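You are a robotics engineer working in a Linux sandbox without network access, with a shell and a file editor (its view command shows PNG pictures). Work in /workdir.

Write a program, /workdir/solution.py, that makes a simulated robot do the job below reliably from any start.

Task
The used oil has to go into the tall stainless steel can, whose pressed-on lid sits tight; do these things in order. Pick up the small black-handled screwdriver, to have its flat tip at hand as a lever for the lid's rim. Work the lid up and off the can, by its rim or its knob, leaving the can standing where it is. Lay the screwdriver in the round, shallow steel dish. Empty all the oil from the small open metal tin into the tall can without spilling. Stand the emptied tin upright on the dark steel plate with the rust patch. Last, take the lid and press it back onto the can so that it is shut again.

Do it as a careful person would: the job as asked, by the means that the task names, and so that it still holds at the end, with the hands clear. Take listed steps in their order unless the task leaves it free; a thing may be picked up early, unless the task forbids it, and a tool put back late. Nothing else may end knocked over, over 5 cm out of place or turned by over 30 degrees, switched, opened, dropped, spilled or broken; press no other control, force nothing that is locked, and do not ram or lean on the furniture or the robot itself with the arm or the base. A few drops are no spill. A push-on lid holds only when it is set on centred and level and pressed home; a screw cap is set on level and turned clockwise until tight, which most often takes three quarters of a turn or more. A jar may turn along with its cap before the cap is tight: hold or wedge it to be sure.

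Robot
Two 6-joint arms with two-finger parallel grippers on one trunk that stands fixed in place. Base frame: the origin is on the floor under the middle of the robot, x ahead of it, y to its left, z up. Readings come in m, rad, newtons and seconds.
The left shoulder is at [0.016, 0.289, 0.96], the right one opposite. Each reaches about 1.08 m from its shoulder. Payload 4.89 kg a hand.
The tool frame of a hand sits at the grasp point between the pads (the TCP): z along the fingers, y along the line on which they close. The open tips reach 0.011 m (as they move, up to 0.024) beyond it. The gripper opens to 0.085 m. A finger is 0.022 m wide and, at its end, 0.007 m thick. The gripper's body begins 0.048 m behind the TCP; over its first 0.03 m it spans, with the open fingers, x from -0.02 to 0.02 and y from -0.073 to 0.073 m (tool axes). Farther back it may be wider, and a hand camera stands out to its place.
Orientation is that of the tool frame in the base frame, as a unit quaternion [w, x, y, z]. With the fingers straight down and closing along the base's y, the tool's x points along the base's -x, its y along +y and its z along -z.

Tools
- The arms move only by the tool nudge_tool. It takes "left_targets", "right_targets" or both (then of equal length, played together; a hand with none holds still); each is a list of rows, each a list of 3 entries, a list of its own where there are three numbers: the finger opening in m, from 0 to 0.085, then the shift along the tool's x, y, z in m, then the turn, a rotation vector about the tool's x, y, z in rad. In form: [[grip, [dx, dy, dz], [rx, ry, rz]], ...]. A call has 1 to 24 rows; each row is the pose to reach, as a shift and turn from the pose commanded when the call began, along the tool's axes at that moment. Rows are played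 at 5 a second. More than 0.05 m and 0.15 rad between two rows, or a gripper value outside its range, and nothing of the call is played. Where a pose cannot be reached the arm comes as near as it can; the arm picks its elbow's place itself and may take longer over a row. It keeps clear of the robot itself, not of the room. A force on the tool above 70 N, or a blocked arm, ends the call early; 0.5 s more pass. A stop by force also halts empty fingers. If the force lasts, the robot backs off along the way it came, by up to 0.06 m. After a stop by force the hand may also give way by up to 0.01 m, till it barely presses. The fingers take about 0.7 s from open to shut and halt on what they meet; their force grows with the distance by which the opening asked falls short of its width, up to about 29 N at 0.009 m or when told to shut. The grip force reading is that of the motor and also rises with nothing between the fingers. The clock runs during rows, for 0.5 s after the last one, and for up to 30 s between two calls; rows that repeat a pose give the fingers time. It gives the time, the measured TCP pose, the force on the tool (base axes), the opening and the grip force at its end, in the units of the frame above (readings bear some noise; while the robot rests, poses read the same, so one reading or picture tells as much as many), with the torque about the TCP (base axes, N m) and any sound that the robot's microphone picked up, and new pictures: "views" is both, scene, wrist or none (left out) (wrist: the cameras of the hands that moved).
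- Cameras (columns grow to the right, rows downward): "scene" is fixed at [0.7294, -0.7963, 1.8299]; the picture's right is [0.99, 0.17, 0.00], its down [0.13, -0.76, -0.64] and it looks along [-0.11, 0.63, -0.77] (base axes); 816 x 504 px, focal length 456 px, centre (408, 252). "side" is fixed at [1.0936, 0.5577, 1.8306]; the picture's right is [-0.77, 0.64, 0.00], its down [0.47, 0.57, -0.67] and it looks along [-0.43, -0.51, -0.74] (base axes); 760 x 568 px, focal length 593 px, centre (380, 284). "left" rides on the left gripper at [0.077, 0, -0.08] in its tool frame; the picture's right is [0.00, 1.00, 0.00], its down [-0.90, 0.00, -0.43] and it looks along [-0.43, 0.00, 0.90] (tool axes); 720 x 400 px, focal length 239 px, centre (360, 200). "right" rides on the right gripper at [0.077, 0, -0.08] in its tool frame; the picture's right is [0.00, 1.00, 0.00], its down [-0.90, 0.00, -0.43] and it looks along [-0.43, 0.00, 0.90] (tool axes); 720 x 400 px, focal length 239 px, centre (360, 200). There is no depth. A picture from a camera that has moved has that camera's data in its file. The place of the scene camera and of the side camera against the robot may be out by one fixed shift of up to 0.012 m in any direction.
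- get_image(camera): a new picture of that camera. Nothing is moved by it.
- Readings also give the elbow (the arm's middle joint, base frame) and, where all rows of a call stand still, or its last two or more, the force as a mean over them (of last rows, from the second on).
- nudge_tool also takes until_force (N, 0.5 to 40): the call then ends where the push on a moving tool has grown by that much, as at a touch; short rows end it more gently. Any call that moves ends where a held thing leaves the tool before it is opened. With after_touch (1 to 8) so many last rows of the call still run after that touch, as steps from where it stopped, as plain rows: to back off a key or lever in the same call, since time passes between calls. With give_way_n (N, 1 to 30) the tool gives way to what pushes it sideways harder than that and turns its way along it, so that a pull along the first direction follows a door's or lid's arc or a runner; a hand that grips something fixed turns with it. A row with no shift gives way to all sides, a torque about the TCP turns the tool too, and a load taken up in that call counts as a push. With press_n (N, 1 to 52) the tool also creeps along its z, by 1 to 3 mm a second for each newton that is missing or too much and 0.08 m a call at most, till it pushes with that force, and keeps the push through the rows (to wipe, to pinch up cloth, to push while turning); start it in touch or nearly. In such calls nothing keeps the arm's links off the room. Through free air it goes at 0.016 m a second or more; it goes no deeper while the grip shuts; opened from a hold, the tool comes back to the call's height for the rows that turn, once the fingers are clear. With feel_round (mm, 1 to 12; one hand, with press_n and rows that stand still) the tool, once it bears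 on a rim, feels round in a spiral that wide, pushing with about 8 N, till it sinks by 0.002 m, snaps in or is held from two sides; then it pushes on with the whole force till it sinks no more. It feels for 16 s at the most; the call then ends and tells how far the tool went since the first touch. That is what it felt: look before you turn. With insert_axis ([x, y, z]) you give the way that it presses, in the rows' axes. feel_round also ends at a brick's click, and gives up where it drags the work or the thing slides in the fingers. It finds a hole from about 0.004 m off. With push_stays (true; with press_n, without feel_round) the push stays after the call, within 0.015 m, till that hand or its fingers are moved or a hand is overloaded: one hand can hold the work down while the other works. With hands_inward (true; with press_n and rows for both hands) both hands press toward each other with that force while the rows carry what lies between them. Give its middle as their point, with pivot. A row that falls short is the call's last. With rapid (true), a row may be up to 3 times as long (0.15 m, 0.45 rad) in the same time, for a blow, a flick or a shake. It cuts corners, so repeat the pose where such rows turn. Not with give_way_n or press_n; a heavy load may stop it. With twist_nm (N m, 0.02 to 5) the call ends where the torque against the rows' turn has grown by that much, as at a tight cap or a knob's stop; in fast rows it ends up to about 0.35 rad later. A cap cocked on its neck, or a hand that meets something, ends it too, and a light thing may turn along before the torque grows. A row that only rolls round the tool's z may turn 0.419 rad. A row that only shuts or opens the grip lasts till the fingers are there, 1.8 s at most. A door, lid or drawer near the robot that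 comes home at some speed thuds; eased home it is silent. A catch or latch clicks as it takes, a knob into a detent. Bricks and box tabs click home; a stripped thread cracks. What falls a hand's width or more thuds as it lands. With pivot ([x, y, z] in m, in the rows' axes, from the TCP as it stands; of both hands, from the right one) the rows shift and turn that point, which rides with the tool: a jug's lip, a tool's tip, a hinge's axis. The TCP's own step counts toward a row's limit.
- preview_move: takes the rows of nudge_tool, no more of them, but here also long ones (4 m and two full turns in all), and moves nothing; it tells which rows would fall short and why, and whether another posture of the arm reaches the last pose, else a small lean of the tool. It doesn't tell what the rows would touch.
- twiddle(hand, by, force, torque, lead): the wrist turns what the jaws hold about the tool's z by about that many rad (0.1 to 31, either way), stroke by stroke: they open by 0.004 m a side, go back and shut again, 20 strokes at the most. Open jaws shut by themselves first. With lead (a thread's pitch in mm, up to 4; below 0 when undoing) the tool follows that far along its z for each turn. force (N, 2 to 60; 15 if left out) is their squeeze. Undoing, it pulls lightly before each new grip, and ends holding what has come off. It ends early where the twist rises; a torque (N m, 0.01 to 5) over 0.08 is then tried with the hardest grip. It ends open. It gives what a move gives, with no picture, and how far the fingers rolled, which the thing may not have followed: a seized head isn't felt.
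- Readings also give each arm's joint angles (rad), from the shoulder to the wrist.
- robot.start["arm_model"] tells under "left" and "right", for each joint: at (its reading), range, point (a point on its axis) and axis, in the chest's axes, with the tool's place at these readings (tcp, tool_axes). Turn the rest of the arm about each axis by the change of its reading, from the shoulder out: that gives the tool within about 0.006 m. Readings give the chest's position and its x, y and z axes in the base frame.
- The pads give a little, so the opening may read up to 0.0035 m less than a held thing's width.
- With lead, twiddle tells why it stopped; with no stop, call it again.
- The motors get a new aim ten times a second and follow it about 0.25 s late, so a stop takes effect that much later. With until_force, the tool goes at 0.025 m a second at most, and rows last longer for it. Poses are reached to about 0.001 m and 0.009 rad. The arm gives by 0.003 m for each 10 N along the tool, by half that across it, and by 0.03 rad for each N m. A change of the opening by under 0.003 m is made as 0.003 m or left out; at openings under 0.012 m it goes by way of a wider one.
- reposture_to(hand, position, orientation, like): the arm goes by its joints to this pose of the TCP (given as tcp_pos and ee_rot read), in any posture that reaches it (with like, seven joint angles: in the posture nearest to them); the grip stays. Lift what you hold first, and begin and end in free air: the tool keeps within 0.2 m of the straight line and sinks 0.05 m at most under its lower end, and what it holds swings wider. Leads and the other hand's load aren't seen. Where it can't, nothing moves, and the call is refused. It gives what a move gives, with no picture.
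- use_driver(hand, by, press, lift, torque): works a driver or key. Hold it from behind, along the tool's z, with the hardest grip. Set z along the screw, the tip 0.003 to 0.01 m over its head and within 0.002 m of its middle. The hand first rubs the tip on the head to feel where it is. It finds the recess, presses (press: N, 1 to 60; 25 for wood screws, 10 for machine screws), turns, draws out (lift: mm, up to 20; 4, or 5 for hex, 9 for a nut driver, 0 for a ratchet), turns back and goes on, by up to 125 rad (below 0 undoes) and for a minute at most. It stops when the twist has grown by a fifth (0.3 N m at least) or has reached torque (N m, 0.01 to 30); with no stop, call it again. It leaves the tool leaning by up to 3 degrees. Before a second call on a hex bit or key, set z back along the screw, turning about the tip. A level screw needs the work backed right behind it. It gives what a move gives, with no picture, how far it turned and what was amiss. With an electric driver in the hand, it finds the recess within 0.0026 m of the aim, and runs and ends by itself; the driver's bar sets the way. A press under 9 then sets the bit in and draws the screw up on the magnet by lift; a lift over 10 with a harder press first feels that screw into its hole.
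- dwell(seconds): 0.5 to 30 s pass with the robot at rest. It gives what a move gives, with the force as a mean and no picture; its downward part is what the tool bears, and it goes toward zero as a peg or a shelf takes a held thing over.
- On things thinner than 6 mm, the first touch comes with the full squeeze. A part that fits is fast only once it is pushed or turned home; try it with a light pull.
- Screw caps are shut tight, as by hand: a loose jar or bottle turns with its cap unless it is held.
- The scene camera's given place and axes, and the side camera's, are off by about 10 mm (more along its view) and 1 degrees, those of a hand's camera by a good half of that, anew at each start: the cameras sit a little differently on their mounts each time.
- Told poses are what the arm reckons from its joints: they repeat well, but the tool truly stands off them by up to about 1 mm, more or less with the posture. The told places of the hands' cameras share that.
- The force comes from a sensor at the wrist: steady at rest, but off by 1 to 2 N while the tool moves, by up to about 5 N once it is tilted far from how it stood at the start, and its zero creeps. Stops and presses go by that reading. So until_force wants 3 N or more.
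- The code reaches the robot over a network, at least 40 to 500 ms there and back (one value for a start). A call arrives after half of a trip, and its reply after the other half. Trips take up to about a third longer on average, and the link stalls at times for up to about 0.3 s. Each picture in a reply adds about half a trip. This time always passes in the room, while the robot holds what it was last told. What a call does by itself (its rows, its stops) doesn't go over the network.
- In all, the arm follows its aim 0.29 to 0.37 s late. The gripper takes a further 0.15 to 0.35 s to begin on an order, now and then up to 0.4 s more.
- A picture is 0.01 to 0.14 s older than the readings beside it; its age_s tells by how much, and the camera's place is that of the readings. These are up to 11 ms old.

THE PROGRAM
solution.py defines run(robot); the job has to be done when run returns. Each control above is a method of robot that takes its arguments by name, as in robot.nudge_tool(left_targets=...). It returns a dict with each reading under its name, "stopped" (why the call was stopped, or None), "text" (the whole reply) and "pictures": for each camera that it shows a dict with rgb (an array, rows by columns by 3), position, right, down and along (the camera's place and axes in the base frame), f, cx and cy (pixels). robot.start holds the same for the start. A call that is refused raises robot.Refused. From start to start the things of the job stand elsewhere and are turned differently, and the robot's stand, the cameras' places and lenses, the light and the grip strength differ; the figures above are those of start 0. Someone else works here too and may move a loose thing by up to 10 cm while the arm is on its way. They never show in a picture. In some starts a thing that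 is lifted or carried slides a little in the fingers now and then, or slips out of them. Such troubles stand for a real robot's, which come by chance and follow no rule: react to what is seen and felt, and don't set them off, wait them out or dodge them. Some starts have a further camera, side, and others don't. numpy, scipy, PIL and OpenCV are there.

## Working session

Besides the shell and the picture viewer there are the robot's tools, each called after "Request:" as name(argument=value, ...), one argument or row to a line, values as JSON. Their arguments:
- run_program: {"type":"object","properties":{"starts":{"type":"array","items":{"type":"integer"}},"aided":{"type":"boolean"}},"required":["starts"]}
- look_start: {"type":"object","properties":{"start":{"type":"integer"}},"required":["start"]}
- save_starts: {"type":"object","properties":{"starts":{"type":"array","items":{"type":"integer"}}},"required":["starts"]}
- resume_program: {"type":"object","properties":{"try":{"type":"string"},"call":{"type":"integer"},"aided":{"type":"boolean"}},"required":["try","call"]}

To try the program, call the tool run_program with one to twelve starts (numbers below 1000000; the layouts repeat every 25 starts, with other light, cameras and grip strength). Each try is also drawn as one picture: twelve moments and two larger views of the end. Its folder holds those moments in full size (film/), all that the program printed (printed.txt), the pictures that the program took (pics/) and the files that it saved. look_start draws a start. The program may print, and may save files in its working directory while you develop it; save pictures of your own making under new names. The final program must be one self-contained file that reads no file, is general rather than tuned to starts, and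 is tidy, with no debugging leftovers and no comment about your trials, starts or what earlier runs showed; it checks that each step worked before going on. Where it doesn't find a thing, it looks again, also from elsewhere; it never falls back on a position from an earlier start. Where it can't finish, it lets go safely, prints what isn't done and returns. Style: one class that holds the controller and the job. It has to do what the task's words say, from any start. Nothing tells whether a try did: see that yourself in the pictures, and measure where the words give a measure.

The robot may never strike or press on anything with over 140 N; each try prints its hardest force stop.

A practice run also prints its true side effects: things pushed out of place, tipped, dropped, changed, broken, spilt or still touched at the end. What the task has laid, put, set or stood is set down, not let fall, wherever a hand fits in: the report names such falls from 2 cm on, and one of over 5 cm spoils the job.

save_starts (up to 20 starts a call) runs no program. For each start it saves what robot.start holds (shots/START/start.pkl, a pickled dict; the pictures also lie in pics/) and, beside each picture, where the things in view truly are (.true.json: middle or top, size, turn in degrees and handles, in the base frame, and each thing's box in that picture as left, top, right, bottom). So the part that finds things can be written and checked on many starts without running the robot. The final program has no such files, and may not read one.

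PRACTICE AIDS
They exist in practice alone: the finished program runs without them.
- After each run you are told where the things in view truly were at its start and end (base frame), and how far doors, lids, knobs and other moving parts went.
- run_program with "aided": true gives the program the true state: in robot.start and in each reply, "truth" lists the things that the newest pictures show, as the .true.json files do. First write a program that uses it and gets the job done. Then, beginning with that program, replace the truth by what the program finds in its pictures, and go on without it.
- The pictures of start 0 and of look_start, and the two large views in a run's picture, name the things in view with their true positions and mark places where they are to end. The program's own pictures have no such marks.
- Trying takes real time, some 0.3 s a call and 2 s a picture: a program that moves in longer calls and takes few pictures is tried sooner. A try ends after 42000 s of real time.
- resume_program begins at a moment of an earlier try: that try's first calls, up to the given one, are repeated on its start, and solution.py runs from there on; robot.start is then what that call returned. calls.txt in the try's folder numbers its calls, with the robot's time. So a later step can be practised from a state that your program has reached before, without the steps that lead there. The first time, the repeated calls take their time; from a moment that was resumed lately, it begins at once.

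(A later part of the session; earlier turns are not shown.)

```bash
cd /workdir && cat src/e_job.py && cat dev1.py && cat last.sh lv.sh
```

```text
    # ------------------------------------------------------------------ taking and putting down

    def leaning(self, hand, lean, roll=0, swings=(0, 20, -20, 40, -40, 60, -60, 90, -90)):
        """A function that gives the hand's axes for work at a place, pointing away from the arm's foot or nearly."""
        return lambda place: [aim(self.outward(hand, place) + swing, lean, roll) for swing in swings]

    def tin_ways(self, lean, senses):
        """The same with the camera on top, where the wrist has to keep to one side of its stop."""
        return self.leaning("left", lean, 180, [sense * swing for swing in (20, 30, 45, 60, 80) for sense in senses])

    def hold_at(self, name, foot, axes):
        """The TCP's place with a thing in the hand whose foot is at the given place."""
        if name == "lid":
            return foot + UP * (KNOB_HEIGHT - 0.001) - axes[:, 2] * 0.012
        if name == "tin":
            return foot + UP * TIN_GRASP
        return foot + UP * (HANDLE_WIDTH / 2 + 0.012 * abs(axes[2, 1])) - axes[:, 2] * 0.0185

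    def approach_merit(self, hand, name, foot, axes, opening):
        place = self.hold_at(name, foot, axes)
        but = [name] + [other for other, there in self.places.items() if apart(there, foot) < 0.6 * SIZES[other][0]]
        return self.merit(hand, [(place + UP * 0.08, axes), (place, axes)], opening, but)

    def take(self, hand, name, foot, axes, opening, above):
        """Come down on a thing and shut the fingers on it; gives the upward force on the empty hand."""
        place = self.hold_at(name, foot, axes)
        self.opening[hand] = opening
        path = self.line(hand, place + UP * above, axes)
        if len(path) > 8 or self.merit(hand, path, opening, (name,), self.joints(hand)) <= 0.2:
            path = self.route(hand, place + UP * above, axes)
        self.play({hand: path})
        self.pre(hand, name, foot)
        if self.move(hand, place, step=0.01, until_force=7) and self.pose(hand)[0][2] > place[2] + 0.003:
            self.shift(hand, UP * 0.02, step=0.01)
            raise RuntimeError(f"the fingers met something on the way to the {name}")
        empty = self.lift_force(hand)
        self.grip(hand, 0.0)
        if abs(self.gap(hand) - GRIP_WIDTH[name]) > 0.004:
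            self.grip(hand, opening)
            raise RuntimeError(f"the fingers missed the {name}")
        self.held[hand], self.grasp_axes[hand] = name, axes
        return empty

    def let_go(self, hand, foot):
        name, self.held[hand] = self.held[hand], None
        self.places[name] = foot
        self.grip(hand, min(WIDE_OPEN, GRIP_WIDTH[name] + (0.017 if name == "screwdriver" else 0.03)))
        self.shift(hand, UP * 0.055, step=0.015)

    def set_down(self, hand, foot, axes):
        """Lower the held thing till it bears at the expected height, and let it go."""
        name = self.held[hand]
        place = self.hold_at(name, foot, axes)
        self.go(hand, place + UP * 0.05, axes)
        if not self.move(hand, place + UP * 0.016, step=0.01, until_force=7):
            for _ in range(3):
                touched = self.move(hand, place - UP * 0.012, step=0.003, until_force=4)
                if self.pose(hand)[0][2] < place[2] + 0.003:
                    break
                self.shift(hand, UP * 0.002)
            if touched and self.pose(hand)[0][2] < place[2] + 0.012:
                return self.let_go(hand, foot)
        self.move(hand, place + UP * 0.05, step=0.01)
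        raise RuntimeError(f"the {name} did not come to rest where it should")

    def put_aside(self, hand):
        """Set what a hand holds on a free spot of the bench."""
        name = self.held[hand]
        ways = {"lid": self.leaning(hand, 45, swings=(0, 25, -25)), "tin": self.tin_ways(50, [self.sense]),
                "screwdriver": self.leaning(hand, 0)}[name]
        foot, axes = self.best([(foot, axes) for foot in self.free_spots(name) for axes in ways(foot)],
                               lambda choice: self.approach_merit(hand, name, *choice, GRIP_WIDTH[name] + 0.02),
                               f"put the {name} down")
        try:
            self.set_down(hand, foot, axes)
        finally:
            points, room = self.bare
            room[np.linalg.norm(points[..., :2] - foot[:2], axis=2) < 0.04 * bool(self.held[hand])] = 0

    # ------------------------------------------------------------------ the job

    def take_driver(self):
        if self.held["right"]:
            return
        name = "screwdriver"
        if name not in self.places:
            self.survey()

        def ways(place):
            shaft = self.turns[name]
            choices = [turn(heading(shaft) * np.radians(lean)) @ aim(shaft + flip, 0)
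                       for lean in (0, 5, -5, 10, -10) for flip in (0, 180)]
            return [self.best(choices, lambda axes: self.approach_merit("right", name, place, axes, 0.024) + 0.3,
                              "take the screwdriver")]

        self.opening["right"] = 0.06
        handle = self.find(name, "right", lambda place: ways(place) + self.leaning("right", 15)(place))
        shaft = heading(self.turns[name])
        axes = ways(handle + shaft * 0.0085)[0]
        self.take("right", name, handle + shaft * 0.0085, axes, 0.024, 0.03)
        tip = handle + shaft * (DRIVER_LENGTH - HANDLE_LENGTH / 2) + UP * HANDLE_WIDTH / 2
        self.driver_tip = axes.T @ (tip - self.aimed["right"][0])
        self.driver_used = False
        self.shift("right", UP * 0.05, step=0.015)

    def lever_pose(self, tip, azimuth, rise):
        """The right hand's pose with the blade at a point, aimed along an azimuth and rising by some degrees."""
        axes = turn(heading(azimuth + 90) * np.radians(rise)) @ aim(azimuth - 90, 65, 90 * np.sign(self.driver_tip[0]))
        return tip - axes @ self.driver_tip, axes

    def blade(self):
        place, axes = self.pose("right")
        return place + axes @ self.driver_tip

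    def pry_lid(self):
        """Steady the can in the left hand's open fingers and lever the rim up from the other side."""
        def fork(azimuth, back=0.0):
            return at(self.places["can"] + heading(azimuth) * (0.051 + back), LID_SEAT - 0.01), aim(azimuth - 180, 62)

        def lever(azimuth, radius, height, rise=-5):
            return self.lever_pose(at(self.places["can"] - heading(azimuth) * radius, height), azimuth, rise)

        def merit(azimuth):
            poses = [lever(azimuth, 0.15, TRAVEL), lever(azimuth, 0.06, LID_SEAT), lever(azimuth, 0.06, LID_SEAT, 11)]
            return min(self.merit("right", poses, HANDLE_WIDTH, ("can", "lid")),
                       self.merit("left", [fork(azimuth, 0.04), fork(azimuth)], WIDE_OPEN, ("can", "lid")))

        if "lid" not in self.places:
            self.survey()
        azimuth = self.best((120, 110, 130, 100, 140, 90), merit, "lever the lid")
        toward = heading(azimuth)
        self.opening["left"] = WIDE_OPEN
        self.go("right", *lever(azimuth, 0.15, TRAVEL - 0.02))
        self.find("lid", "left", lambda place: [aim(azimuth - 180, 25)] + self.leaning("left", 25)(place))
        self.go("left", *fork(azimuth, 0.04))
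        self.move("right", *lever(azimuth, 0.05, LID_SEAT + LID_HEIGHT + 0.025))
        self.driver_used = True
        if not self.shift("right", -UP * 0.04, step=0.004, until_force=4):
            raise RuntimeError("the blade did not find the lid")
        rim = self.blade()[2] - LID_HEIGHT - 0.0025
        self.play({"right": [lever(azimuth, radius, rim + height) for radius, height in
                             ((0.05, 0.037), (0.08, 0.037), (0.08, -0.0055), (0.07, -0.0055))],
                   "left": self.line("left", *fork(azimuth, 0.008), rows=3)})
        for firmness in (1, 2, 3):
            self.lever_once(azimuth, rim, firmness)
            if not self.lid_fast:
                break
        self.play({"right": self.line("right", self.aimed["right"][0] - toward * 0.05, rows=2),
                   "left": self.line("left", self.aimed["left"][0] + toward * 0.04, rows=2)})
        if self.lid_fast:
            raise RuntimeError("the lid is still fast")

    def lever_once(self, azimuth, rim, firmness):
        """Pinch the can between fingers and blade, lever till the lid pops, and raise its rim off the catch."""
        toward, low = heading(azimuth), self.aimed["left"][0][2]
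        if not self.play({hand: self.line(hand, self.aimed[hand][0] + toward * 0.022 * sign, step=0.003)
                          for hand, sign in (("right", 1), ("left", -1))}, until_force=4):
            raise RuntimeError("the hands did not find the can's wall")
        tip, squeeze = at(self.blade(), rim + 0.0015 * firmness), toward * (0.0063 + 0.0007 * firmness)
        self.move("right", *self.lever_pose(tip, azimuth, -5), rows=3)
        self.play({"right": self.line("right", self.aimed["right"][0] + squeeze, rows=4),
                   "left": self.line("left", at(self.aimed["left"][0] - squeeze, low - 0.002), rows=4)})
        for rise in (-1, 3, 7, 11):
            self.move("right", *self.lever_pose(tip + squeeze, azimuth, rise), rows=2)
            if not self.lid_fast:
                break
        lift = 0.0 if self.lid_fast else 0.005
        self.play({"right": self.line("right", at(self.pose("right")[0], self.aimed["right"][0][2] + lift), rows=6),
                   "left": self.line("left", at(self.pose("left")[0] + toward * 0.001, low), rows=6)})
        self.shift("right", UP * lift, rows=3)
        self.move("right", *self.lever_pose(at(self.blade(), rim - 0.006), azimuth, -5), rows=8)
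        self.play({hand: self.line(hand, self.aimed[hand][0] + toward * 0.007 * sign)
                   for hand, sign in (("right", -1), ("left", 1))})

    def take_lid(self):
        """Take the lid by its knob and lift it a little; tells whether it came alone."""
        self.opening["left"] = WIDE_OPEN
        foot = self.find("lid", "left", self.leaning("left", 25))
        axes = self.best(self.leaning("left", 45)(foot),
                         lambda axes: self.approach_merit("left", "lid", foot, axes, 0.05), "take the lid")
        empty = self.take("left", "lid", foot, axes, 0.05, 0.035)
        self.shift("left", UP * 0.007, rows=3)
        if foot[2] == LID_SEAT and empty - self.lift_force("left") > 3.2:
            self.shift("left", -UP * 0.007, rows=4)
            self.let_go("left", foot)
            self.lid_fast = True
            return False
        self.shift("left", UP * 0.04, step=0.01)
        return True

    def open_can(self):
        if not self.held["left"]:
            if self.lid_fast:
                if self.held["right"] and self.driver_used:
                    self.put_aside("right")
                self.take_driver()
                self.pry_lid()
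            self.rest("right")
            if not self.take_lid():
                raise RuntimeError("the lid is still fast")
        self.put_aside("left")
        self.rest("left")

    def lay_driver(self):
        name = "screwdriver"
        self.take_driver()
        ways = self.leaning("right", 0)
        floor = self.find("dish", "right", self.leaning("right", 15)) + UP * DISH_FLOOR
        axes = self.best(ways(floor), lambda axes: self.approach_merit("right", name, floor, axes, 0.03) + 0.3,
                         "reach into the dish")
        foot = floor - axes[:, 0] * np.sign(self.driver_tip[0]) * 0.008
        self.set_down("right", foot, axes)
        self.grip("right", 0.06)
        self.confirm(name, "right", self.leaning("right", 15), floor, 0.05)
        self.rest("right")

    def pour_path(self, level, sense):
        """Poses that roll the tin over from a level grasp, keeping its lip above the middle of the can."""
        azimuth, tin_axis = bearing(level[:, 2]), level.T @ UP
        path = []
        for lean, roll in ([(lean, 0) for lean in np.linspace(50, 35, 5)] + [(35, roll) for roll in range(3, 181, 3)]
                           + [(lean, 180) for lean in np.linspace(38, 72, 12)]):
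            axes = aim(azimuth, lean, 180 - sense * roll)
            mouth = axes @ tin_axis
            downhill = mouth * mouth[2] - UP + heading(azimuth) * 1e-6
            lip = mouth * (TIN_HEIGHT - TIN_GRASP) + downhill / np.linalg.norm(downhill) * TIN_RADIUS
            path.append((at(self.places["can"], CAN_TOP + 0.022 + TIN_HEIGHT * max(mouth[2], 0)) - lip, axes))
        return path

    def plan_pour(self, sense):
        paths = [self.pour_path(level, sense) for level in self.tin_ways(50, [sense])(self.places["can"])]
        merits = [self.merit("left", path[::8] + path[-1:], 2 * TIN_RADIUS, ("tin",)) for path in paths]
        return paths[int(np.argmax(merits))], max(merits)

    def take_tin(self):
        if self.held["left"]:
            return
        self.opening["left"] = WIDE_OPEN
        pours = {sense: self.plan_pour(sense)[1] for sense in (-1, 1)}
        senses = [sense for sense in sorted(pours, key=pours.get, reverse=True) if pours[sense] > 0]
        foot = self.find("tin", "left", self.tin_ways(20, senses))
        self.sense, axes = self.best(
            [(sense, axes) for sense in senses for axes in self.tin_ways(50, [sense])(foot)],
            lambda choice: self.approach_merit("left", "tin", foot, choice[1], WIDE_OPEN) + 0.2, "take the tin")
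        self.take("left", "tin", foot, axes, WIDE_OPEN, 0.055)

    def pour_oil(self):
        self.take_tin()
        self.find("can", "left", self.tin_ways(50, [self.sense]))
        path, merit = self.plan_pour(self.sense)
        if merit <= 0:
            raise RuntimeError("there is no safe way to pour")
        self.go("left", *path[0])
        self.play({"left": path[1:25]})
        for seconds in (4, 10, 20):
            self.play({"left": path[25:]})
            self.note(self.robot.dwell(seconds=seconds))
            self.play({"left": path[:23:-2]})
            oil = self.oil_left()
            if oil < 0.03:
                break
        self.play({"left": path[22::-2]})
        if oil >= 0.03:
            raise RuntimeError("there is still oil in the tin")

    def stand_tin(self):
        self.take_tin()
        ways = self.tin_ways(50, [self.sense])
        top = self.find("plate", "left", ways) + UP * PLATE_HEIGHT
        self.set_down("left", top, self.best(
            ways(top), lambda axes: self.approach_merit("left", "tin", top, axes, WIDE_OPEN), "reach the plate"))
        self.confirm("tin", "left", self.tin_ways(20, [self.sense]), top, 0.025)

    def shut_can(self):
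        if self.held["left"]:
            self.put_aside("left")
        if self.places.get("lid", UP)[2] != LID_SEAT:
            self.find("can", "left", self.leaning("left", 25))
        if not self.take_lid():
            return
        seat = at(self.places["can"], LID_SEAT)
        axes = self.best(self.leaning("left", 45)(seat),
                         lambda axes: self.approach_merit("left", "lid", seat, axes, 0.05), "put the lid on")
        place = self.hold_at("lid", seat, axes)
        self.go("left", place + UP * 0.034, axes)
        free = self.lift_force("left")
        self.move("left", place - UP * 0.004, step=0.003, until_force=4)
        if self.pose("left")[0][2] > place[2] + 0.006:
            self.move("left", rows=2, press_n=7, feel_round=9, insert_axis=(self.aimed["left"][1].T @ -UP).tolist())
        if abs(self.pose("left")[0][2] - place[2]) < 0.008:
            for _ in range(12):
                if self.lid_fast or self.reply["left_ft_force"][2] - free > 48:
                    break
                self.shift("left", -UP * 0.003, rows=2)
            self.move("left", self.pose("left")[0] + UP * 0.001, rows=3)
        if not self.lid_fast:
            self.move("left", at(self.aimed["left"][0], place[2] + 0.045), step=0.008)
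            raise RuntimeError("the lid did not go home")
        self.let_go("left", seat)

    def clear_hands(self, for_good):
        """Take the hands back; with for_good, after setting down what they hold."""
        for hand in HANDS:
            try:
                if self.held[hand] and for_good:
                    self.put_aside(hand)
                if self.held[hand] not in ("tin", "lid"):
                    self.rest(hand)
            except (RuntimeError, self.robot.Refused) as trouble:
                print(f"The {hand} hand is not clear: {trouble}.")

    def work(self):
        steps = [(self.take_driver, "picking up the screwdriver"), (self.open_can, "taking the lid off"),
                 (self.lay_driver, "laying the screwdriver in the dish"), (self.pour_oil, "pouring the oil"),
                 (self.stand_tin, "standing the tin on the plate"), (self.shut_can, "shutting the can")]
        failures = 0
        while steps and failures < 5:
            try:
                steps[0][0]()
                steps, failures = steps[1:], 0
            except (RuntimeError, self.robot.Refused) as trouble:
                print(f"Trouble with {steps[0][1]}: {trouble}.")
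                failures += 1
                self.clear_hands(False)
        self.clear_hands(True)
        print("Not done: " + ", ".join(what for _, what in steps) + "." if steps else "The job is done.")


def run(robot):
    OilJob(robot).work()
import pickle
np.set_printoptions(precision=4,suppress=True,linewidth=200)
class Dev(OilJob):
    dump=[]; tr={}; log=open('log.txt','w')
    def say(s,*a): print(s.reply['time_s'],*a,file=s.log,flush=True)
    def note(s,r):
        t=r.get('truth')
        if isinstance(t,dict): t=t.get('things',t)
        for x in t or []:
            n=x['name']
            k='lid' if 'can lid' in n else 'can' if 'rag can' in n else 'screwdriver' if 'screwdriver' in n else 'dish' if 'dish' in n else 'tin' if 'oil tin' in n else 'plate' if 'rusty' in n else None
            if k: s.tr[k]=x
        h=[l for l in r['text'].split('\n') if l.startswith('heard')]
        if h: s.say('   ',h)
        if r['stopped'] and 'changed by as much' not in r['stopped']: s.say('    STOP',r['stopped'][:150])
        OilJob.note(s,r)
    def look(s,h):
        v=OilJob.look(s,h); pic=dict(s.reply['pictures'][h]); pic['rgb']=cv2.imencode('.png',pic['rgb'])[1]
        s.dump.append(dict(hand=h,pic=pic,pose=s.pose(h),gap=s.gap(h),truth=dict(s.tr),tag=None)); return v
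    def locate(s,name,views,middle,halves):
        p,a,sc=OilJob.locate(s,name,views,middle,halves); e=''
        if len(views)==1: s.dump[-1]['tag']=(name,middle,dict(s.places),dict(s.held))
        if name in s.tr:
            c=np.array(s.tr[name]['centre']); y=s.tr[name]['yaw']
            if name=='screwdriver': c=c-heading(y)*0.0165
            e='err %s %s'%(((p-c)[:2]*1000).round(1),round((a-y+180)%360-180) if name=='screwdriver' else '')
        s.say('see',len(s.dump)-1,name,p.round(4),a,'score %.2f'%sc,e); return p,a,sc
    def oil_left(s):
        o=OilJob.oil_left(s); s.say('oil',round(o,3)); return o
    def take(s,hand,name,*a):
        f=OilJob.take(s,hand,name,*a); s.say('took',name,s.pose(hand)[0],s.gap(hand),'F0',f); return f
    def lift_force(s,h):
        f=OilJob.lift_force(s,h); s.say('    Fz',h,f); return f
    def let_go(s,hand,foot):
        s.say('let go',s.held[hand],foot,'dz',round(1000*(s.pose(hand)[0]-s.hold_at(s.held[hand],foot,s.pose(hand)[1]))[2],1),np.round(s.reply[hand+'_ft_force'],1)); OilJob.let_go(s,hand,foot)
    def pre(s,hand,name,foot):
        s.say('pre'); s.locate(name,[s.look(hand)],foot,0.03)
    lev=None
    def lever_once(s,az,rim,*a):
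        s.say('lever',az,round(rim,4),*a)
        if s.lev is None or s.lev[2]!=rim: s.f0={h:np.array(s.reply[h+'_ft_force']) for h in HANDS}
        s.lev=(az,True,rim)
        try: return OilJob.lever_once(s,az,rim,*a)
        finally: s.lev=(az,False,rim)
    def play(s,paths,**k):
        try: st=OilJob.play(s,paths,**k)
        except RuntimeError as e:
            s.say('  ERR',e,{h:(p[-1][0].round(3),s.pose(h)[0].round(3),s.joints(h).round(2)) for h,p in paths.items()}); s.say(s.reply['text'][:600]); raise
        if s.lev and s.lev[1]:
            u=heading(s.lev[0]); v=heading(s.lev[0]+90); o=[]; c=at(s.places['can'],0)
            for h in ('right','left'):
                f=np.array(s.reply[h+'_ft_force'])-s.f0[h]; p=s.blade() if h=='right' else s.pose(h)[0]; e=s.pose(h)[0]-s.aimed[h][0]
                o+=['%s u%6.1f v%5.1f z%7.1f e%5.1f %4.1f F %5.1f %5.1f %5.1f |'%(h[0],(p-c)@u*1e3,(p-c)@v*1e3,p[2]*1e3,e@u*1e3,e[2]*1e3,f@u,f@v,f[2])]
            s.say(*o,'gap %.1f'%(s.gap('right')*1e3))
        return st
_print=print
def print(*a,**k):
    if 'file' not in k: _print('>>>',*a,file=Dev.log,flush=True)
    _print(*a,**k)
def run(robot):
    s=Dev(robot)
    try: s.work()
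    finally: pickle.dump(s.dump,open('views.pkl','wb')); pickle.dump((s.mount,s.wood),open('mount.pkl','wb'))
#!/bin/bash
date; for D in $(ls -d runs/* | tail -${1:-1}); do echo "== $D"; cat $D/log.txt 2>/dev/null| cut -c1-170; done
for d in $@; do echo -n "${d##*start}: "; grep -E "lever |heard" $d/log.txt | grep -v '>>>' | awk '{$1="";printf "%s |",$0} END{print ""}' | sed "s/\['heard: //g; s/'\]//g; s/lever //g"; done
```

```bash
cd /workdir && ls runs | tail -15 && cat runs/035_start20/log.txt | cut -c1-200
```

```text
032_start7
033_start7
034_start7
035_start14
035_start15
035_start16
035_start17
035_start18
035_start19
035_start2
035_start20
035_start21
035_start23
035_start3
035_start7
31.8 see 9 lid [0.7752 0.0708 1.042 ] 0.0 score 0.39 err [ 0.2 -0.2] 
31.8 see 9 tin [0.7484 0.2105 0.88  ] 0.0 score 0.52 err [ 0.4 -0.5] 
31.8 see 9 dish [ 0.7723 -0.2488  0.88  ] 0.0 score 0.49 err [-0.7 -0.8] 
31.8 see 9 plate [0.7808 0.3603 0.88  ] 84.0 score 0.39 err [-2.2 -0.7] 
31.8 see 9 screwdriver [ 0.6869 -0.099   0.88  ] 331.0 score 0.53 err [ 0.4 -1. ] 0
56.5 see 10 screwdriver [ 0.687  -0.0994  0.88  ] 330.0 score 0.39 err [ 0.4 -1.4] -1
59.4 pre
60.7 see 11 screwdriver [ 0.6915 -0.1026  0.88  ] -5.0 score 0.00 err [ 4.9 -4.6] 24
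65.0     Fz right 0.6
66.8 took screwdriver [ 0.6949 -0.1031  0.9049] 0.0128 F0 0.6
83.0 see 12 lid [0.7753 0.0709 1.042 ] 0.0 score 0.43 err [ 0.3 -0.1] 
92.4 lever 120 1.0417 1
94.3 r u -60.9 v -0.2 z 1036.1 e  0.0  0.0 F  -0.7  -0.3   0.1 | l u  48.4 v  0.2 z 1032.6 e  0.0  0.0 F   0.9  -0.2  -0.2 | gap 12.8
95.8 r u -60.7 v -0.6 z 1041.6 e  0.1 -1.6 F  -0.5  -0.2  -3.1 | l u  48.4 v  0.2 z 1032.6 e  0.0  0.0 F   1.0   0.3  -0.3 | gap 12.8
97.5 r u -61.5 v -1.0 z 1042.2 e -7.2 -0.7 F -16.1  -1.0  -3.4 | l u  47.3 v -0.7 z 1032.3 e  5.9  2.3 F  17.0   1.5   2.4 | gap 12.8
98.8 r u -61.3 v -1.2 z 1042.1 e -7.0 -0.7 F -16.4  -0.4  -2.1 | l u  47.2 v -0.6 z 1032.3 e  5.8  2.3 F  16.9   1.0   4.2 | gap 12.8
98.8     ['heard: pop']
100.1 r u -60.9 v -1.1 z 1042.4 e -6.6 -0.3 F -16.6  -0.5  -2.8 | l u  47.3 v -0.6 z 1032.3 e  5.9  2.3 F  17.5   0.9   4.2 | gap 12.8
100.1     ['heard: snap']
102.2 r u -59.9 v -0.7 z 1047.5 e  0.6 -0.6 F  -0.4  -0.3  -3.6 | l u  48.8 v -0.8 z 1031.6 e  0.4 -0.4 F   1.5  -0.3  -0.7 | gap 12.8
103.7 r u -60.6 v -0.6 z 1052.0 e -0.0 -1.0 F   0.5   0.2  -3.3 | l u  48.6 v -0.7 z 1031.9 e  0.3 -0.1 F   0.7  -0.4  -0.4 | gap 12.8
106.2 r u -60.2 v -0.3 z 1035.6 e  0.3 -0.1 F  -1.5  -0.0   1.4 | l u  49.1 v -0.7 z 1031.9 e  0.8 -0.1 F   2.8  -1.0  -1.0 | gap 12.8
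107.4 r u -67.4 v -0.6 z 1035.1 e  0.2 -0.6 F  -0.2   0.0   0.1 | l u  55.7 v -0.6 z 1031.4 e  0.3 -0.6 F   0.0  -1.4  -0.3 | gap 12.8
107.4 lever 120 1.0417 2
109.1 r u -60.2 v -0.7 z 1035.2 e  0.0  0.0 F  -0.1   0.3   0.3 | l u  48.8 v -0.9 z 1032.1 e  0.0  0.0 F   1.4  -0.6   0.0 | gap 12.8
110.6 r u -60.5 v -0.7 z 1043.4 e -0.3 -1.4 F  -0.2   0.3  -3.1 | l u  48.7 v -1.0 z 1032.0 e -0.0 -0.1 F   0.8  -0.2  -0.2 | gap 12.8
112.3 r u -61.7 v -1.7 z 1043.9 e -8.8 -0.6 F -18.0  -0.5  -2.8 | l u  47.0 v -1.6 z 1031.5 e  5.9  1.5 F  19.0   1.5   2.5 | gap 12.8
113.6 r u -61.2 v -1.4 z 1043.9 e -8.2 -0.3 F -17.5  -0.3  -2.9 | l u  46.9 v -1.6 z 1031.5 e  5.8  1.5 F  18.3   0.9   2.7 | gap 12.8
114.9 r u -61.1 v -1.6 z 1044.4 e -8.1 -0.1 F -17.4  -0.3  -2.5 | l u  47.0 v -1.7 z 1031.6 e  5.9  1.6 F  17.8   0.7   2.4 | gap 12.8
116.2 r u -60.7 v -1.5 z 1044.8 e -7.7  0.3 F -17.5   0.2  -2.8 | l u  47.0 v -1.7 z 1031.6 e  5.9  1.6 F  18.2   0.7   3.0 | gap 12.8
117.6 r u -61.0 v -1.4 z 1045.0 e -8.0  0.5 F -16.2  -0.4  -3.5 | l u  46.9 v -1.8 z 1031.6 e  5.8  1.6 F  17.6   0.6   2.7 | gap 12.8
119.7 r u -61.0 v -0.4 z 1045.2 e -0.5  0.2 F  -1.0   0.3  -1.4 | l u  47.5 v -1.7 z 1031.6 e -0.4 -0.4 F   0.3   0.2   0.4 | gap 12.8
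121.2 r u -61.1 v -0.5 z 1044.9 e -0.7 -0.1 F  -1.3   0.1  -1.1 | l u  47.7 v -1.6 z 1031.7 e -0.2 -0.3 F   0.3   0.2  -0.2 | gap 12.8
123.7 r u -60.8 v -0.1 z 1036.1 e  0.3  0.2 F  -1.0   0.5   1.2 | l u  48.0 v -1.6 z 1031.7 e  0.1 -0.3 F   1.5  -0.3   0.1 | gap 12.8
124.8 r u -68.4 v -0.3 z 1035.8 e -0.2 -0.1 F   0.1  -0.2   0.6 | l u  54.2 v -1.9 z 1031.7 e -0.7 -0.3 F   0.5  -0.7  -0.1 | gap 12.8
124.8 lever 120 1.0417 3
126.6 r u -61.6 v -0.2 z 1035.6 e  0.0  0.0 F  -0.8   0.7   0.1 | l u  47.3 v -2.0 z 1032.1 e  0.0  0.0 F   0.9  -1.2   0.5 | gap 12.8
128.1 r u -61.4 v -0.5 z 1045.9 e  0.2 -0.3 F   0.1   0.8  -3.1 | l u  47.2 v -2.2 z 1032.0 e -0.1 -0.1 F  -0.0  -1.0   0.1 | gap 12.8
129.8 r u -62.8 v -1.6 z 1045.5 e -9.1 -0.3 F -19.6  -0.7  -2.5 | l u  45.3 v -2.8 z 1031.6 e  6.3  1.6 F  20.3   1.8   2.9 | gap 12.8
129.8     STOP stopped in row 2 (right hand): the held thing left the tool; the commanded pose is now the measured one
130.8   ERR the screwdriver slipped out of the right hand {'right': (array([ 0.812, -0.026,  1.053]), array([ 0.812, -0.026,  1.053]), array([ 0.25,  0.65,  1.56,  3.32,  1.3 , -1.66]))}
130.8 time_s: 130.8
left_tcp_pos: [0.7579, 0.1058, 1.0296]
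left_ee_rot: [0.449, 0.426, 0.741, -0.258]
left_ft_force: [-1.9, 1.0, 0.2]
left_wrist_torque: [-0.05, -0.25, 0.31]
left_finger_gap: 0.0851
left_grip_force: 0.2
left_joint angles: [-0.009, 0.534, 0.0, 1.737, 3.032, 0.695, -0.681]
left_elbow: [0.277, 0.4151, 1.3261]
right_tcp_pos: [0.8121, -0.0259, 1.0531]
right_ee_rot: [-0.473, 0.726, -0.43, 0.252]
right_ft_force: [2.1, -2.7, -0.1]
right_wrist_torque: [0.07, 0.13, 0.49]
right_finger_gap: 0.0
right_grip_force: 17.7
right_joint angles: [0.246, 0.648, 0.0, 1.559, 3.32, 1.3, -1.658]
right_elbow: 
>>> Trouble with taking the lid off: the screwdriver slipped out of the right hand.
148.7 see 13 screwdriver [ 0.756  -0.0304  0.88  ] 197.0 score 0.49 err [ 0.3 -0.5] -1
>>> Trouble with taking the lid off: there is no safe way to take the screwdriver.
>>> Trouble with taking the lid off: there is no safe way to take the screwdriver.
>>> Trouble with taking the lid off: there is no safe way to take the screwdriver.
>>> Trouble with taking the lid off: there is no safe way to take the screwdriver.
>>> Not done: taking the lid off, laying the screwdriver in the dish, pouring the oil, standing the tin on the plate, shutting the can.
```

```bash
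cd /workdir && cat runs/035_start23/log.txt | cut -c1-200; for d in runs/035_*; do echo "== $d"; grep -A1 " pre$" $d/log.txt | grep see | cut -c1-150; done
```

```text
31.7 see 9 lid [ 0.7918 -0.0034  1.042 ] 0.0 score 0.33 err [0.8 1.6] 
31.7 see 9 tin [0.6425 0.068  0.88  ] 0.0 score 0.70 err [0.5 1. ] 
31.7 see 9 dish [ 0.8067 -0.5029  0.88  ] 0.0 score 0.49 err [-1.3  0.1] 
31.7 see 9 plate [0.7385 0.3212 0.88  ] 20.0 score 0.36 err [-0.5  1.2] 
31.7 see 9 screwdriver [ 0.6194 -0.2325  0.88  ] 329.0 score 0.33 err [-0.5 -0. ] 0
56.1 see 10 screwdriver [ 0.6208 -0.2339  0.88  ] 329.0 score 0.36 err [ 0.9 -1.4] 0
59.1 pre
60.3 see 11 screwdriver [ 0.6218 -0.233   0.88  ] 323.0 score 0.00 err [ 1.9 -0.5] -6
64.3     Fz right 0.5
66.0 took screwdriver [ 0.6283 -0.2379  0.9047] 0.0128 F0 0.5
82.0 see 12 lid [ 0.7917 -0.0041  1.042 ] 0.0 score 0.45 err [0.7 0.9] 
91.2 lever 120 1.0409 1
93.2 r u -59.9 v  0.4 z 1035.2 e  0.0  0.0 F   0.1   0.2   0.2 | l u  48.1 v  0.2 z 1031.8 e  0.0  0.0 F   0.9   0.2   0.2 | gap 12.8
94.7 r u -60.0 v -0.5 z 1041.9 e -0.0 -0.3 F   0.4   0.2  -2.6 | l u  47.9 v -0.1 z 1031.8 e -0.2  0.0 F   0.3  -0.1   0.2 | gap 12.8
96.4 r u -60.8 v -1.0 z 1041.6 e -7.5 -0.2 F -16.3  -1.0  -2.7 | l u  46.6 v -0.6 z 1031.9 e  5.5  1.9 F  16.7   0.4   0.9 | gap 12.8
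97.6 r u -60.7 v -1.0 z 1041.2 e -7.4 -0.6 F -16.9  -0.3  -2.0 | l u  46.6 v -0.4 z 1031.8 e  5.5  1.8 F  17.0   0.6   0.5 | gap 12.8
97.6     ['heard: pop']
98.9 r u -60.5 v -0.8 z 1041.4 e -7.2 -0.5 F -16.7  -1.3  -2.2 | l u  46.8 v -0.4 z 1031.9 e  5.7  1.9 F  17.3   0.8   1.0 | gap 12.8
98.9     ['heard: snap']
101.0 r u -59.5 v -0.2 z 1046.9 e  0.6 -0.2 F   0.1  -0.5  -3.5 | l u  47.8 v -0.5 z 1032.1 e  0.0  0.1 F   0.5   0.2   0.4 | gap 12.8
102.4 r u -59.7 v -0.2 z 1051.4 e  0.3 -0.9 F   0.9   0.2  -3.0 | l u  47.6 v -0.5 z 1032.0 e -0.2  0.0 F  -0.5  -0.4   0.0 | gap 12.8
104.9 r u -59.7 v -0.9 z 1035.0 e  0.1  0.3 F  -2.0  -0.1   1.0 | l u  48.1 v -0.6 z 1032.0 e  0.3  0.0 F   1.4  -0.2  -0.4 | gap 12.8
105.9 r u -66.0 v -0.4 z 1035.0 e  0.8  0.3 F   0.9   0.0   0.1 | l u  54.9 v  0.3 z 1032.6 e  0.2  0.6 F  -0.3   0.1  -0.1 | gap 12.8
105.9 lever 120 1.0409 2
107.7 r u -60.0 v  0.0 z 1034.7 e  0.0  0.0 F   0.1   0.3  -0.4 | l u  48.0 v -0.4 z 1031.9 e  0.0  0.0 F   0.9  -0.2   0.3 | gap 12.8
109.1 r u -60.1 v  0.0 z 1042.8 e -0.2 -1.0 F   0.4  -0.1  -3.0 | l u  47.8 v -0.5 z 1032.0 e -0.1  0.1 F   0.3  -0.1   0.3 | gap 12.8
110.8 r u -61.6 v -1.1 z 1043.1 e -8.9 -0.5 F -18.0  -1.6  -2.6 | l u  45.9 v -1.2 z 1031.9 e  5.6  1.9 F  19.4   1.5   0.2 | gap 12.8
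110.8     ['heard: pop']
112.0 r u -61.1 v -1.3 z 1043.3 e -8.4 -0.1 F -18.0  -1.0  -2.8 | l u  46.0 v -1.4 z 1032.0 e  5.8  2.0 F  19.2   1.0   0.1 | gap 12.8
112.0     ['heard: snap']
114.1 r u -60.5 v -1.0 z 1048.3 e  0.1 -0.6 F   0.4  -0.1  -3.2 | l u  46.8 v -1.4 z 1032.6 e -0.2  0.6 F   0.6  -0.2   0.1 | gap 12.8
115.5 r u -60.5 v -1.5 z 1053.1 e  0.1 -0.8 F   1.1  -0.2  -3.5 | l u  46.7 v -1.3 z 1032.5 e -0.3  0.5 F  -0.2  -0.3   0.3 | gap 12.8
118.0 r u -60.6 v -2.1 z 1035.7 e -0.0  0.5 F  -2.2   0.8   1.0 | l u  47.4 v -1.5 z 1032.5 e  0.3  0.5 F   2.3  -0.5  -0.7 | gap 12.8
119.1 r u -67.1 v -2.2 z 1034.6 e  0.4 -0.5 F   0.8  -0.1  -0.1 | l u  54.3 v -1.1 z 1032.6 e  0.3  0.6 F  -0.7  -0.4  -0.2 | gap 12.8
119.1 lever 120 1.0409 3
120.8 r u -60.6 v -2.0 z 1035.1 e  0.0  0.0 F   0.3  -0.2   0.2 | l u  47.4 v -1.5 z 1032.6 e  0.0  0.0 F   0.9  -0.5   0.4 | gap 12.8
122.2 r u -60.6 v -2.1 z 1044.1 e -0.0 -1.1 F   0.8  -0.0  -3.6 | l u  47.1 v -1.4 z 1032.6 e -0.2  0.0 F   0.1   0.1   0.0 | gap 12.8
123.9 r u -61.3 v -3.0 z 1044.3 e -8.7 -0.4 F -20.1  -1.4  -1.7 | l u  45.8 v -2.2 z 1032.4 e  6.8  2.4 F  20.2   1.7   1.9 | gap 12.8
125.1 r u -61.3 v -2.4 z 1044.4 e -8.7 -0.4 F -20.0  -1.8  -2.6 | l u  45.8 v -2.1 z 1032.4 e  6.9  2.4 F  20.7   2.0   1.8 | gap 12.8
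125.1     ['heard: pop']
126.4 r u -61.1 v -2.9 z 1044.8 e -8.4 -0.0 F -18.8  -0.8  -2.6 | l u  45.8 v -2.4 z 1032.5 e  6.8  2.5 F  19.9   1.2   1.8 | gap 12.8
128.4 r u -60.4 v -2.1 z 1050.7 e  0.2  0.4 F  -1.4  -0.2  -0.3 | l u  46.4 v -2.3 z 1031.9 e -0.4 -0.1 F  -0.3  -0.3   0.0 | gap 12.8
129.9 r u -61.0 v -2.1 z 1054.7 e -0.5 -0.6 F  -0.6  -0.1  -0.8 | l u  46.5 v -2.4 z 1032.1 e -0.3  0.1 F  -0.2  -0.3  -0.1 | gap 12.8
132.4 r u -61.0 v -1.6 z 1034.2 e -0.0 -0.6 F  -0.1   0.2   0.6 | l u  46.6 v -2.4 z 1032.2 e -0.2  0.2 F  -0.3  -0.5  -0.2 | gap 12.8
133.4 r u -68.0 v -2.2 z 1035.0 e  0.0  0.2 F   0.9  -0.3   0.0 | l u  53.9 v -2.6 z 1032.2 e  0.1  0.2 F  -0.2  -0.4  -0.5 | gap 12.8
145.1 see 13 lid [ 0.798  -0.0067  1.042 ] 0.0 score 0.38 err [2.  1.3] 
147.0 pre
148.2 see 14 lid [ 0.8015 -0.0084  1.042 ] 0.0 score 0.24 err [ 5.5 -0.4] 
152.2     Fz left 2.0
154.0 took lid [ 0.7903 -0.0028  1.0942] 0.0229 F0 2.0
156.7     Fz left 0.3
170.2 let go lid [ 0.72 -0.18  0.88] dz -1.0 [-1.1 -0.3  2.3]
183.5 see 15 dish [ 0.8073 -0.5031  0.88  ] 0.0 score 0.39 err [-0.7 -0.1] 
192.1 let go screwdriver [ 0.7993 -0.5022  0.8935] dz 0.2 [-0.1  0.7  1.4]
201.7 see 16 screwdriver [ 0.7883 -0.5018  0.8935] 352.0 score 0.33 err [-0.3  0.2] -1
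212.9 see 17 tin [0.6426 0.0682 0.88  ] 0.0 score 0.48 err [0.6 1.2] 
215.2 pre
216.4 see 18 tin [0.6429 0.0677 0.88  ] 0.0 score 0.52 err [0.9 0.7] 
221.0     Fz left 1.8
223.5 took tin [0.6432 0.0678 0.9041] 0.0644 F0 1.8
230.4 see 19 can [ 0.7966 -0.0067  0.88  ] 0.0 score 0.84 err [0.6 0.3] 
266.6 oil 0.0
281.1 see 21 plate [0.7374 0.3208 0.88  ] 20.0 score 0.41 err [-1.6  0.8] 
294.7 let go tin [0.7374 0.3208 0.89  ] dz 0.3 [-0.7  0.8  2.1]
303.3 see 22 tin [0.7388 0.321  0.89  ] 0.0 score 0.59 err [0.8 1. ] 
313.6 see 23 can [ 0.7966 -0.0063  0.88  ] 0.0 score 0.89 err [0.6 0.7] 
318.1 see 24 lid [ 0.7206 -0.179   0.88  ] 0.0 score 0.46 err [0.6 1. ] 
320.1 pre
321.3 see 25 lid [ 0.7209 -0.1792  0.88  ] 0.0 score 0.29 err [0.9 0.8] 
325.2     Fz left 2.0
327.1 took lid [ 0.714  -0.1732  0.9314] 0.0229 F0 2.0
338.8     Fz left 0.5
344.8     ['heard: snap']
347.5 let go lid [ 0.7966 -0.0063  1.042 ] dz 0.2 [-0.8  1.2  0.2]
>>> The job is done.
== runs/035_start14
53.2 see 11 screwdriver [ 0.7213 -0.2233  0.88  ] 96.0 score 0.01 err [0.3 0.1] -1
110.3 see 14 lid [0.8942 0.034  1.042 ] 0.0 score 0.20 err [ 5.2 -1. ] 
178.0 see 18 tin [0.7213 0.0749 0.88  ] 0.0 score 0.51 err [1.3 0.9] 
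283.3 see 25 lid [ 0.7401 -0.0984  0.88  ] 0.0 score 0.21 err [ 3.1 -0.4] 
== runs/035_start15
58.8 see 11 screwdriver [ 0.7439 -0.3154  0.88  ] 5.0 score 0.00 err [-10.1  -8.5] 147
122.0 see 14 lid [ 0.7887 -0.0482  1.042 ] 0.0 score 0.23 err [ 5.7 -3.2] 
184.0 see 18 tin [0.6474 0.177  0.88  ] 0.0 score 0.44 err [ 0.4 -1. ] 
282.9 see 25 lid [ 0.7002 -0.2206  0.88  ] 0.0 score 0.27 err [ 1.2 -0.6] 
== runs/035_start16
50.1 see 11 screwdriver [ 0.6742 -0.1016  0.88  ] -5.0 score 0.00 err [ 73.7 -44.7] -51
79.3 see 14 screwdriver [ 0.6018 -0.0562  0.88  ] 45.0 score 0.09 err [1.3 0.7] -1
130.3 see 17 lid [0.7271 0.0652 1.042 ] 0.0 score 0.26 err [ 4.1 -1.8] 
194.1 see 21 tin [0.5874 0.3186 0.88  ] 0.0 score 0.60 err [0.4 0.6] 
296.4 see 28 lid [ 0.6407 -0.2207  0.88  ] 0.0 score 0.34 err [-0.3  0.3] 
== runs/035_start17
64.3 see 11 screwdriver [ 0.7052 -0.1856  0.88  ] 323.0 score 0.14 err [ 0.6 -1.3] -1
130.1 see 14 lid [ 0.7754 -0.0369  1.042 ] 0.0 score 0.25 err [ 5.4 -4.9] 
204.2 see 18 tin [0.5929 0.005  0.88  ] 0.0 score 0.39 err [-0.1 -1. ] 
325.9 see 25 lid [ 0.6199 -0.1979  0.88  ] 0.0 score 0.26 err [-0.1 -1.9] 
== runs/035_start18
61.1 see 11 screwdriver [ 0.6945 -0.2088  0.88  ] 77.0 score 0.00 err [ 65.5 -14.2] 138
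98.7 see 15 screwdriver [ 0.63   -0.2064  0.88  ] -5.0 score 0.00 err [  1.  -11.8] 56
159.4 see 18 lid [0.7659 0.0377 1.042 ] 0.0 score 0.27 err [ 3.9 -2.3] 
228.6 see 22 tin [0.6133 0.0675 0.88  ] 0.0 score 0.42 err [ 1.3 -1.5] 
337.1 see 29 lid [ 0.6393 -0.1184  0.88  ] 0.0 score 0.29 err [ 0.3 -0.4] 
== runs/035_start19
57.4 see 11 screwdriver [ 0.6887 -0.1165  0.88  ] 323.0 score 0.02 err [ 1.2 -1. ] -2
116.7 see 14 lid [0.7578 0.0306 1.042 ] 0.0 score 0.22 err [ 4.8 -1.4] 
== runs/035_start2
51.2 see 11 screwdriver [ 0.778  -0.2156  0.88  ] 144.0 score 0.05 err [ 0.7 -0.9] 0
104.7 see 14 lid [0.8119 0.0965 1.042 ] 0.0 score 0.24 err [3.9 0.5] 
170.9 see 18 tin [0.7277 0.2782 0.88  ] 0.0 score 0.45 err [0.7 0.2] 
274.7 see 25 lid [ 0.7024 -0.0809  0.88  ] 0.0 score 0.22 err [ 3.4 -1.9] 
== runs/035_start20
60.7 see 11 screwdriver [ 0.6915 -0.1026  0.88  ] -5.0 score 0.00 err [ 4.9 -4.6] 24
== runs/035_start21
57.8 see 11 screwdriver [ 0.7452 -0.1105  0.88  ] 167.0 score 0.05 err [-1.  -0.1] -1
119.1 see 14 lid [0.8207 0.1119 1.042 ] 0.0 score 0.25 err [ 6.7 -2.1] 
191.6 see 19 screwdriver [ 0.8244 -0.4391  0.88  ] 127.0 score 0.00 err [12.1 -1.8] 7
219.5 see 21 screwdriver [ 0.8247 -0.4477  0.88  ] 133.0 score 0.01 err [7.4 1.1] 4
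246.9 see 23 screwdriver [ 0.8138 -0.4453  0.88  ] 128.0 score 0.02 err [-3.6  3.5] -1
274.3 see 25 screwdriver [ 0.8236 -0.4454  0.88  ] 149.0 score 0.01 err [6.2 3.4] 20
== runs/035_start23
60.3 see 11 screwdriver [ 0.6218 -0.233   0.88  ] 323.0 score 0.00 err [ 1.9 -0.5] -6
148.2 see 14 lid [ 0.8015 -0.0084  1.042 ] 0.0 score 0.24 err [ 5.5 -0.4] 
216.4 see 18 tin [0.6429 0.0677 0.88  ] 0.0 score 0.52 err [0.9 0.7] 
321.3 see 25 lid [ 0.7209 -0.1792  0.88  ] 0.0 score 0.29 err [0.9 0.8] 
== runs/035_start3
51.6 see 11 screwdriver [ 0.5999 -0.3484  0.88  ] -5.0 score 0.00 err [-71.2  68.6] -38
== runs/035_start7
55.6 see 11 screwdriver [ 0.6665 -0.1434  0.88  ] 19.0 score 0.02 err [2.  0.3] -1
111.8 see 14 lid [ 0.7497 -0.0253  1.042 ] 0.0 score 0.17 err [ 4.7 -2.3] 
177.4 see 18 tin [0.7585 0.1862 0.88  ] 0.0 score 0.40 err [ 0.5 -0.8] 
284.6 see 25 lid [ 0.7431 -0.2012  0.88  ] 0.0 score 0.22 err [ 3.1 -3.2] 
```

```bash
cd /workdir && cat e17.py e18.py; sed -n 40,56p runs/035_start23/calls.txt | cut -c1-160; echo; sed -n 40,56p runs/035_start20/calls.txt | cut -c1-160
```

```text
class X(Dev):
    def st(s,tag=''):
        s.note(s.robot.get_image(camera='scene')); c=np.array(s.tr['can']['centre'])-s.c; l=np.array(s.tr['lid']['centre'])-s.c; u=heading(120); v=heading(210)
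        d=s.tr['screwdriver']
        s.say('     ',tag,'can %.0f %.0f z%.0f t%d lid %.0f %.0f z%.0f t%d'%(c@u*1e3,c@v*1e3,c[2]*1e3,s.tr['can']['tilt'],l@u*1e3,l@v*1e3,l[2]*1e3,s.tr['lid']['tilt']),'drv z%.0f t%d'%((d['centre'][2]-s.pose('right')[0][2])*1e3,d['tilt']))
    def both(s,r=(0,0),l=(0,0),rows=2):
        u=heading(120)
        s.play({h:s.line(h,s.aimed[h][0]+(u*d[0]+UP*d[1])*1e-3,rows=rows) for h,d in (('right',r),('left',l))})
    def wait(s,t): s.note(s.robot.dwell(seconds=t)); s.say('waited',t)
    def pop(s,squeeze=0.007,up=0.0059):
        az=120; toward=heading(az); s.low=low=s.aimed['left'][0][2]
        s.rim=s.blade()[2]+up; tip=at(s.blade(),s.rim)
        s.move("right", *s.lever_pose(tip, az, -5), rows=3)
        s.tip=tip=tip+toward*squeeze
        s.play({"right": s.line("right", *s.lever_pose(tip, az, -5), rows=4),"left": s.line("left", at(s.aimed["left"][0] - toward * squeeze, low - 0.002), rows=4)})
        for rise in range(-1, 20, 4):
            s.rise=rise; s.move("right", *s.lever_pose(tip, az, rise), rows=2)
            if not s.lid_fast: break
def begin(robot):
    s=X(robot); s.opening['right']=0.0; s.held['right']='screwdriver'
    s.note(robot.get_image(camera='scene')); s.c=np.array(s.tr['can']['centre']); s.places['can']=at(s.c,BENCH)
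    R=s.pose('right')[1]; s.driver_tip=np.array([0.0485*np.sign(R[:,0]@heading(120)),0,0.0185]); s.f0={h:np.array(s.reply[h+'_ft_force']) for h in HANDS}
    s.lev=(120,True,0)
    return s
def cyc(s,up,sq=0.007,top=12):
    u=heading(120); az=120
    s.say('CYCLE',up)
    low=s.aimed['left'][0][2]; base=s.blade()[2]; tip=at(s.blade(),base+up)
    s.move("right", *s.lever_pose(tip, az, -5), rows=3); s.st()
    tip=tip+u*sq
    s.play({"right": s.line("right", *s.lever_pose(tip, az, -5), rows=4),"left": s.line("left", at(s.aimed["left"][0] - u * sq, low - 0.002), rows=4)})
    for rise in range(-1, top, 4):
        s.move("right", *s.lever_pose(tip, az, rise), rows=2)
        if not s.lid_fast: break
    s.st()
    right,left=s.pose('right')[0],s.pose('left')[0]
    s.play({'right':s.line('right',at(right,s.aimed['right'][0][2]+(0 if s.lid_fast else 0.004)),rows=6),'left':s.line('left',at(left+u*0.001,low),rows=6)}); s.st()
    if not s.lid_fast: s.both((0,5),(0,0),3); s.st()
    s.move('right',*s.lever_pose(at(s.blade(),base),az,-5),rows=6); s.st()
def run(robot):
    s=begin(robot)
    cyc(s,0.0035); cyc(s,0.0095)
40 82.0 s dwell
41 82.3 s get_image
42 85.6 s nudge_tool
43 87.0 s nudge_tool
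44 89.6 s nudge_tool
45 91.2 s nudge_tool
46 93.2 s nudge_tool
47 94.7 s nudge_tool
48 96.4 s nudge_tool
49 97.6 s nudge_tool
50 98.9 s nudge_tool
51 101.0 s nudge_tool
52 102.4 s nudge_tool
53 104.9 s nudge_tool
54 105.9 s nudge_tool
55 107.7 s nudge_tool
56 109.1 s nudge_tool

40 83.0 s dwell
41 83.2 s get_image
42 86.6 s nudge_tool
43 88.1 s nudge_tool
44 90.7 s nudge_tool
45 92.4 s nudge_tool
46 94.3 s nudge_tool
47 95.8 s nudge_tool
48 97.5 s nudge_tool
49 98.8 s nudge_tool
50 100.1 s nudge_tool
51 102.2 s nudge_tool
52 103.7 s nudge_tool
53 106.2 s nudge_tool
54 107.4 s nudge_tool
55 109.1 s nudge_tool
56 110.6 s nudge_tool
```

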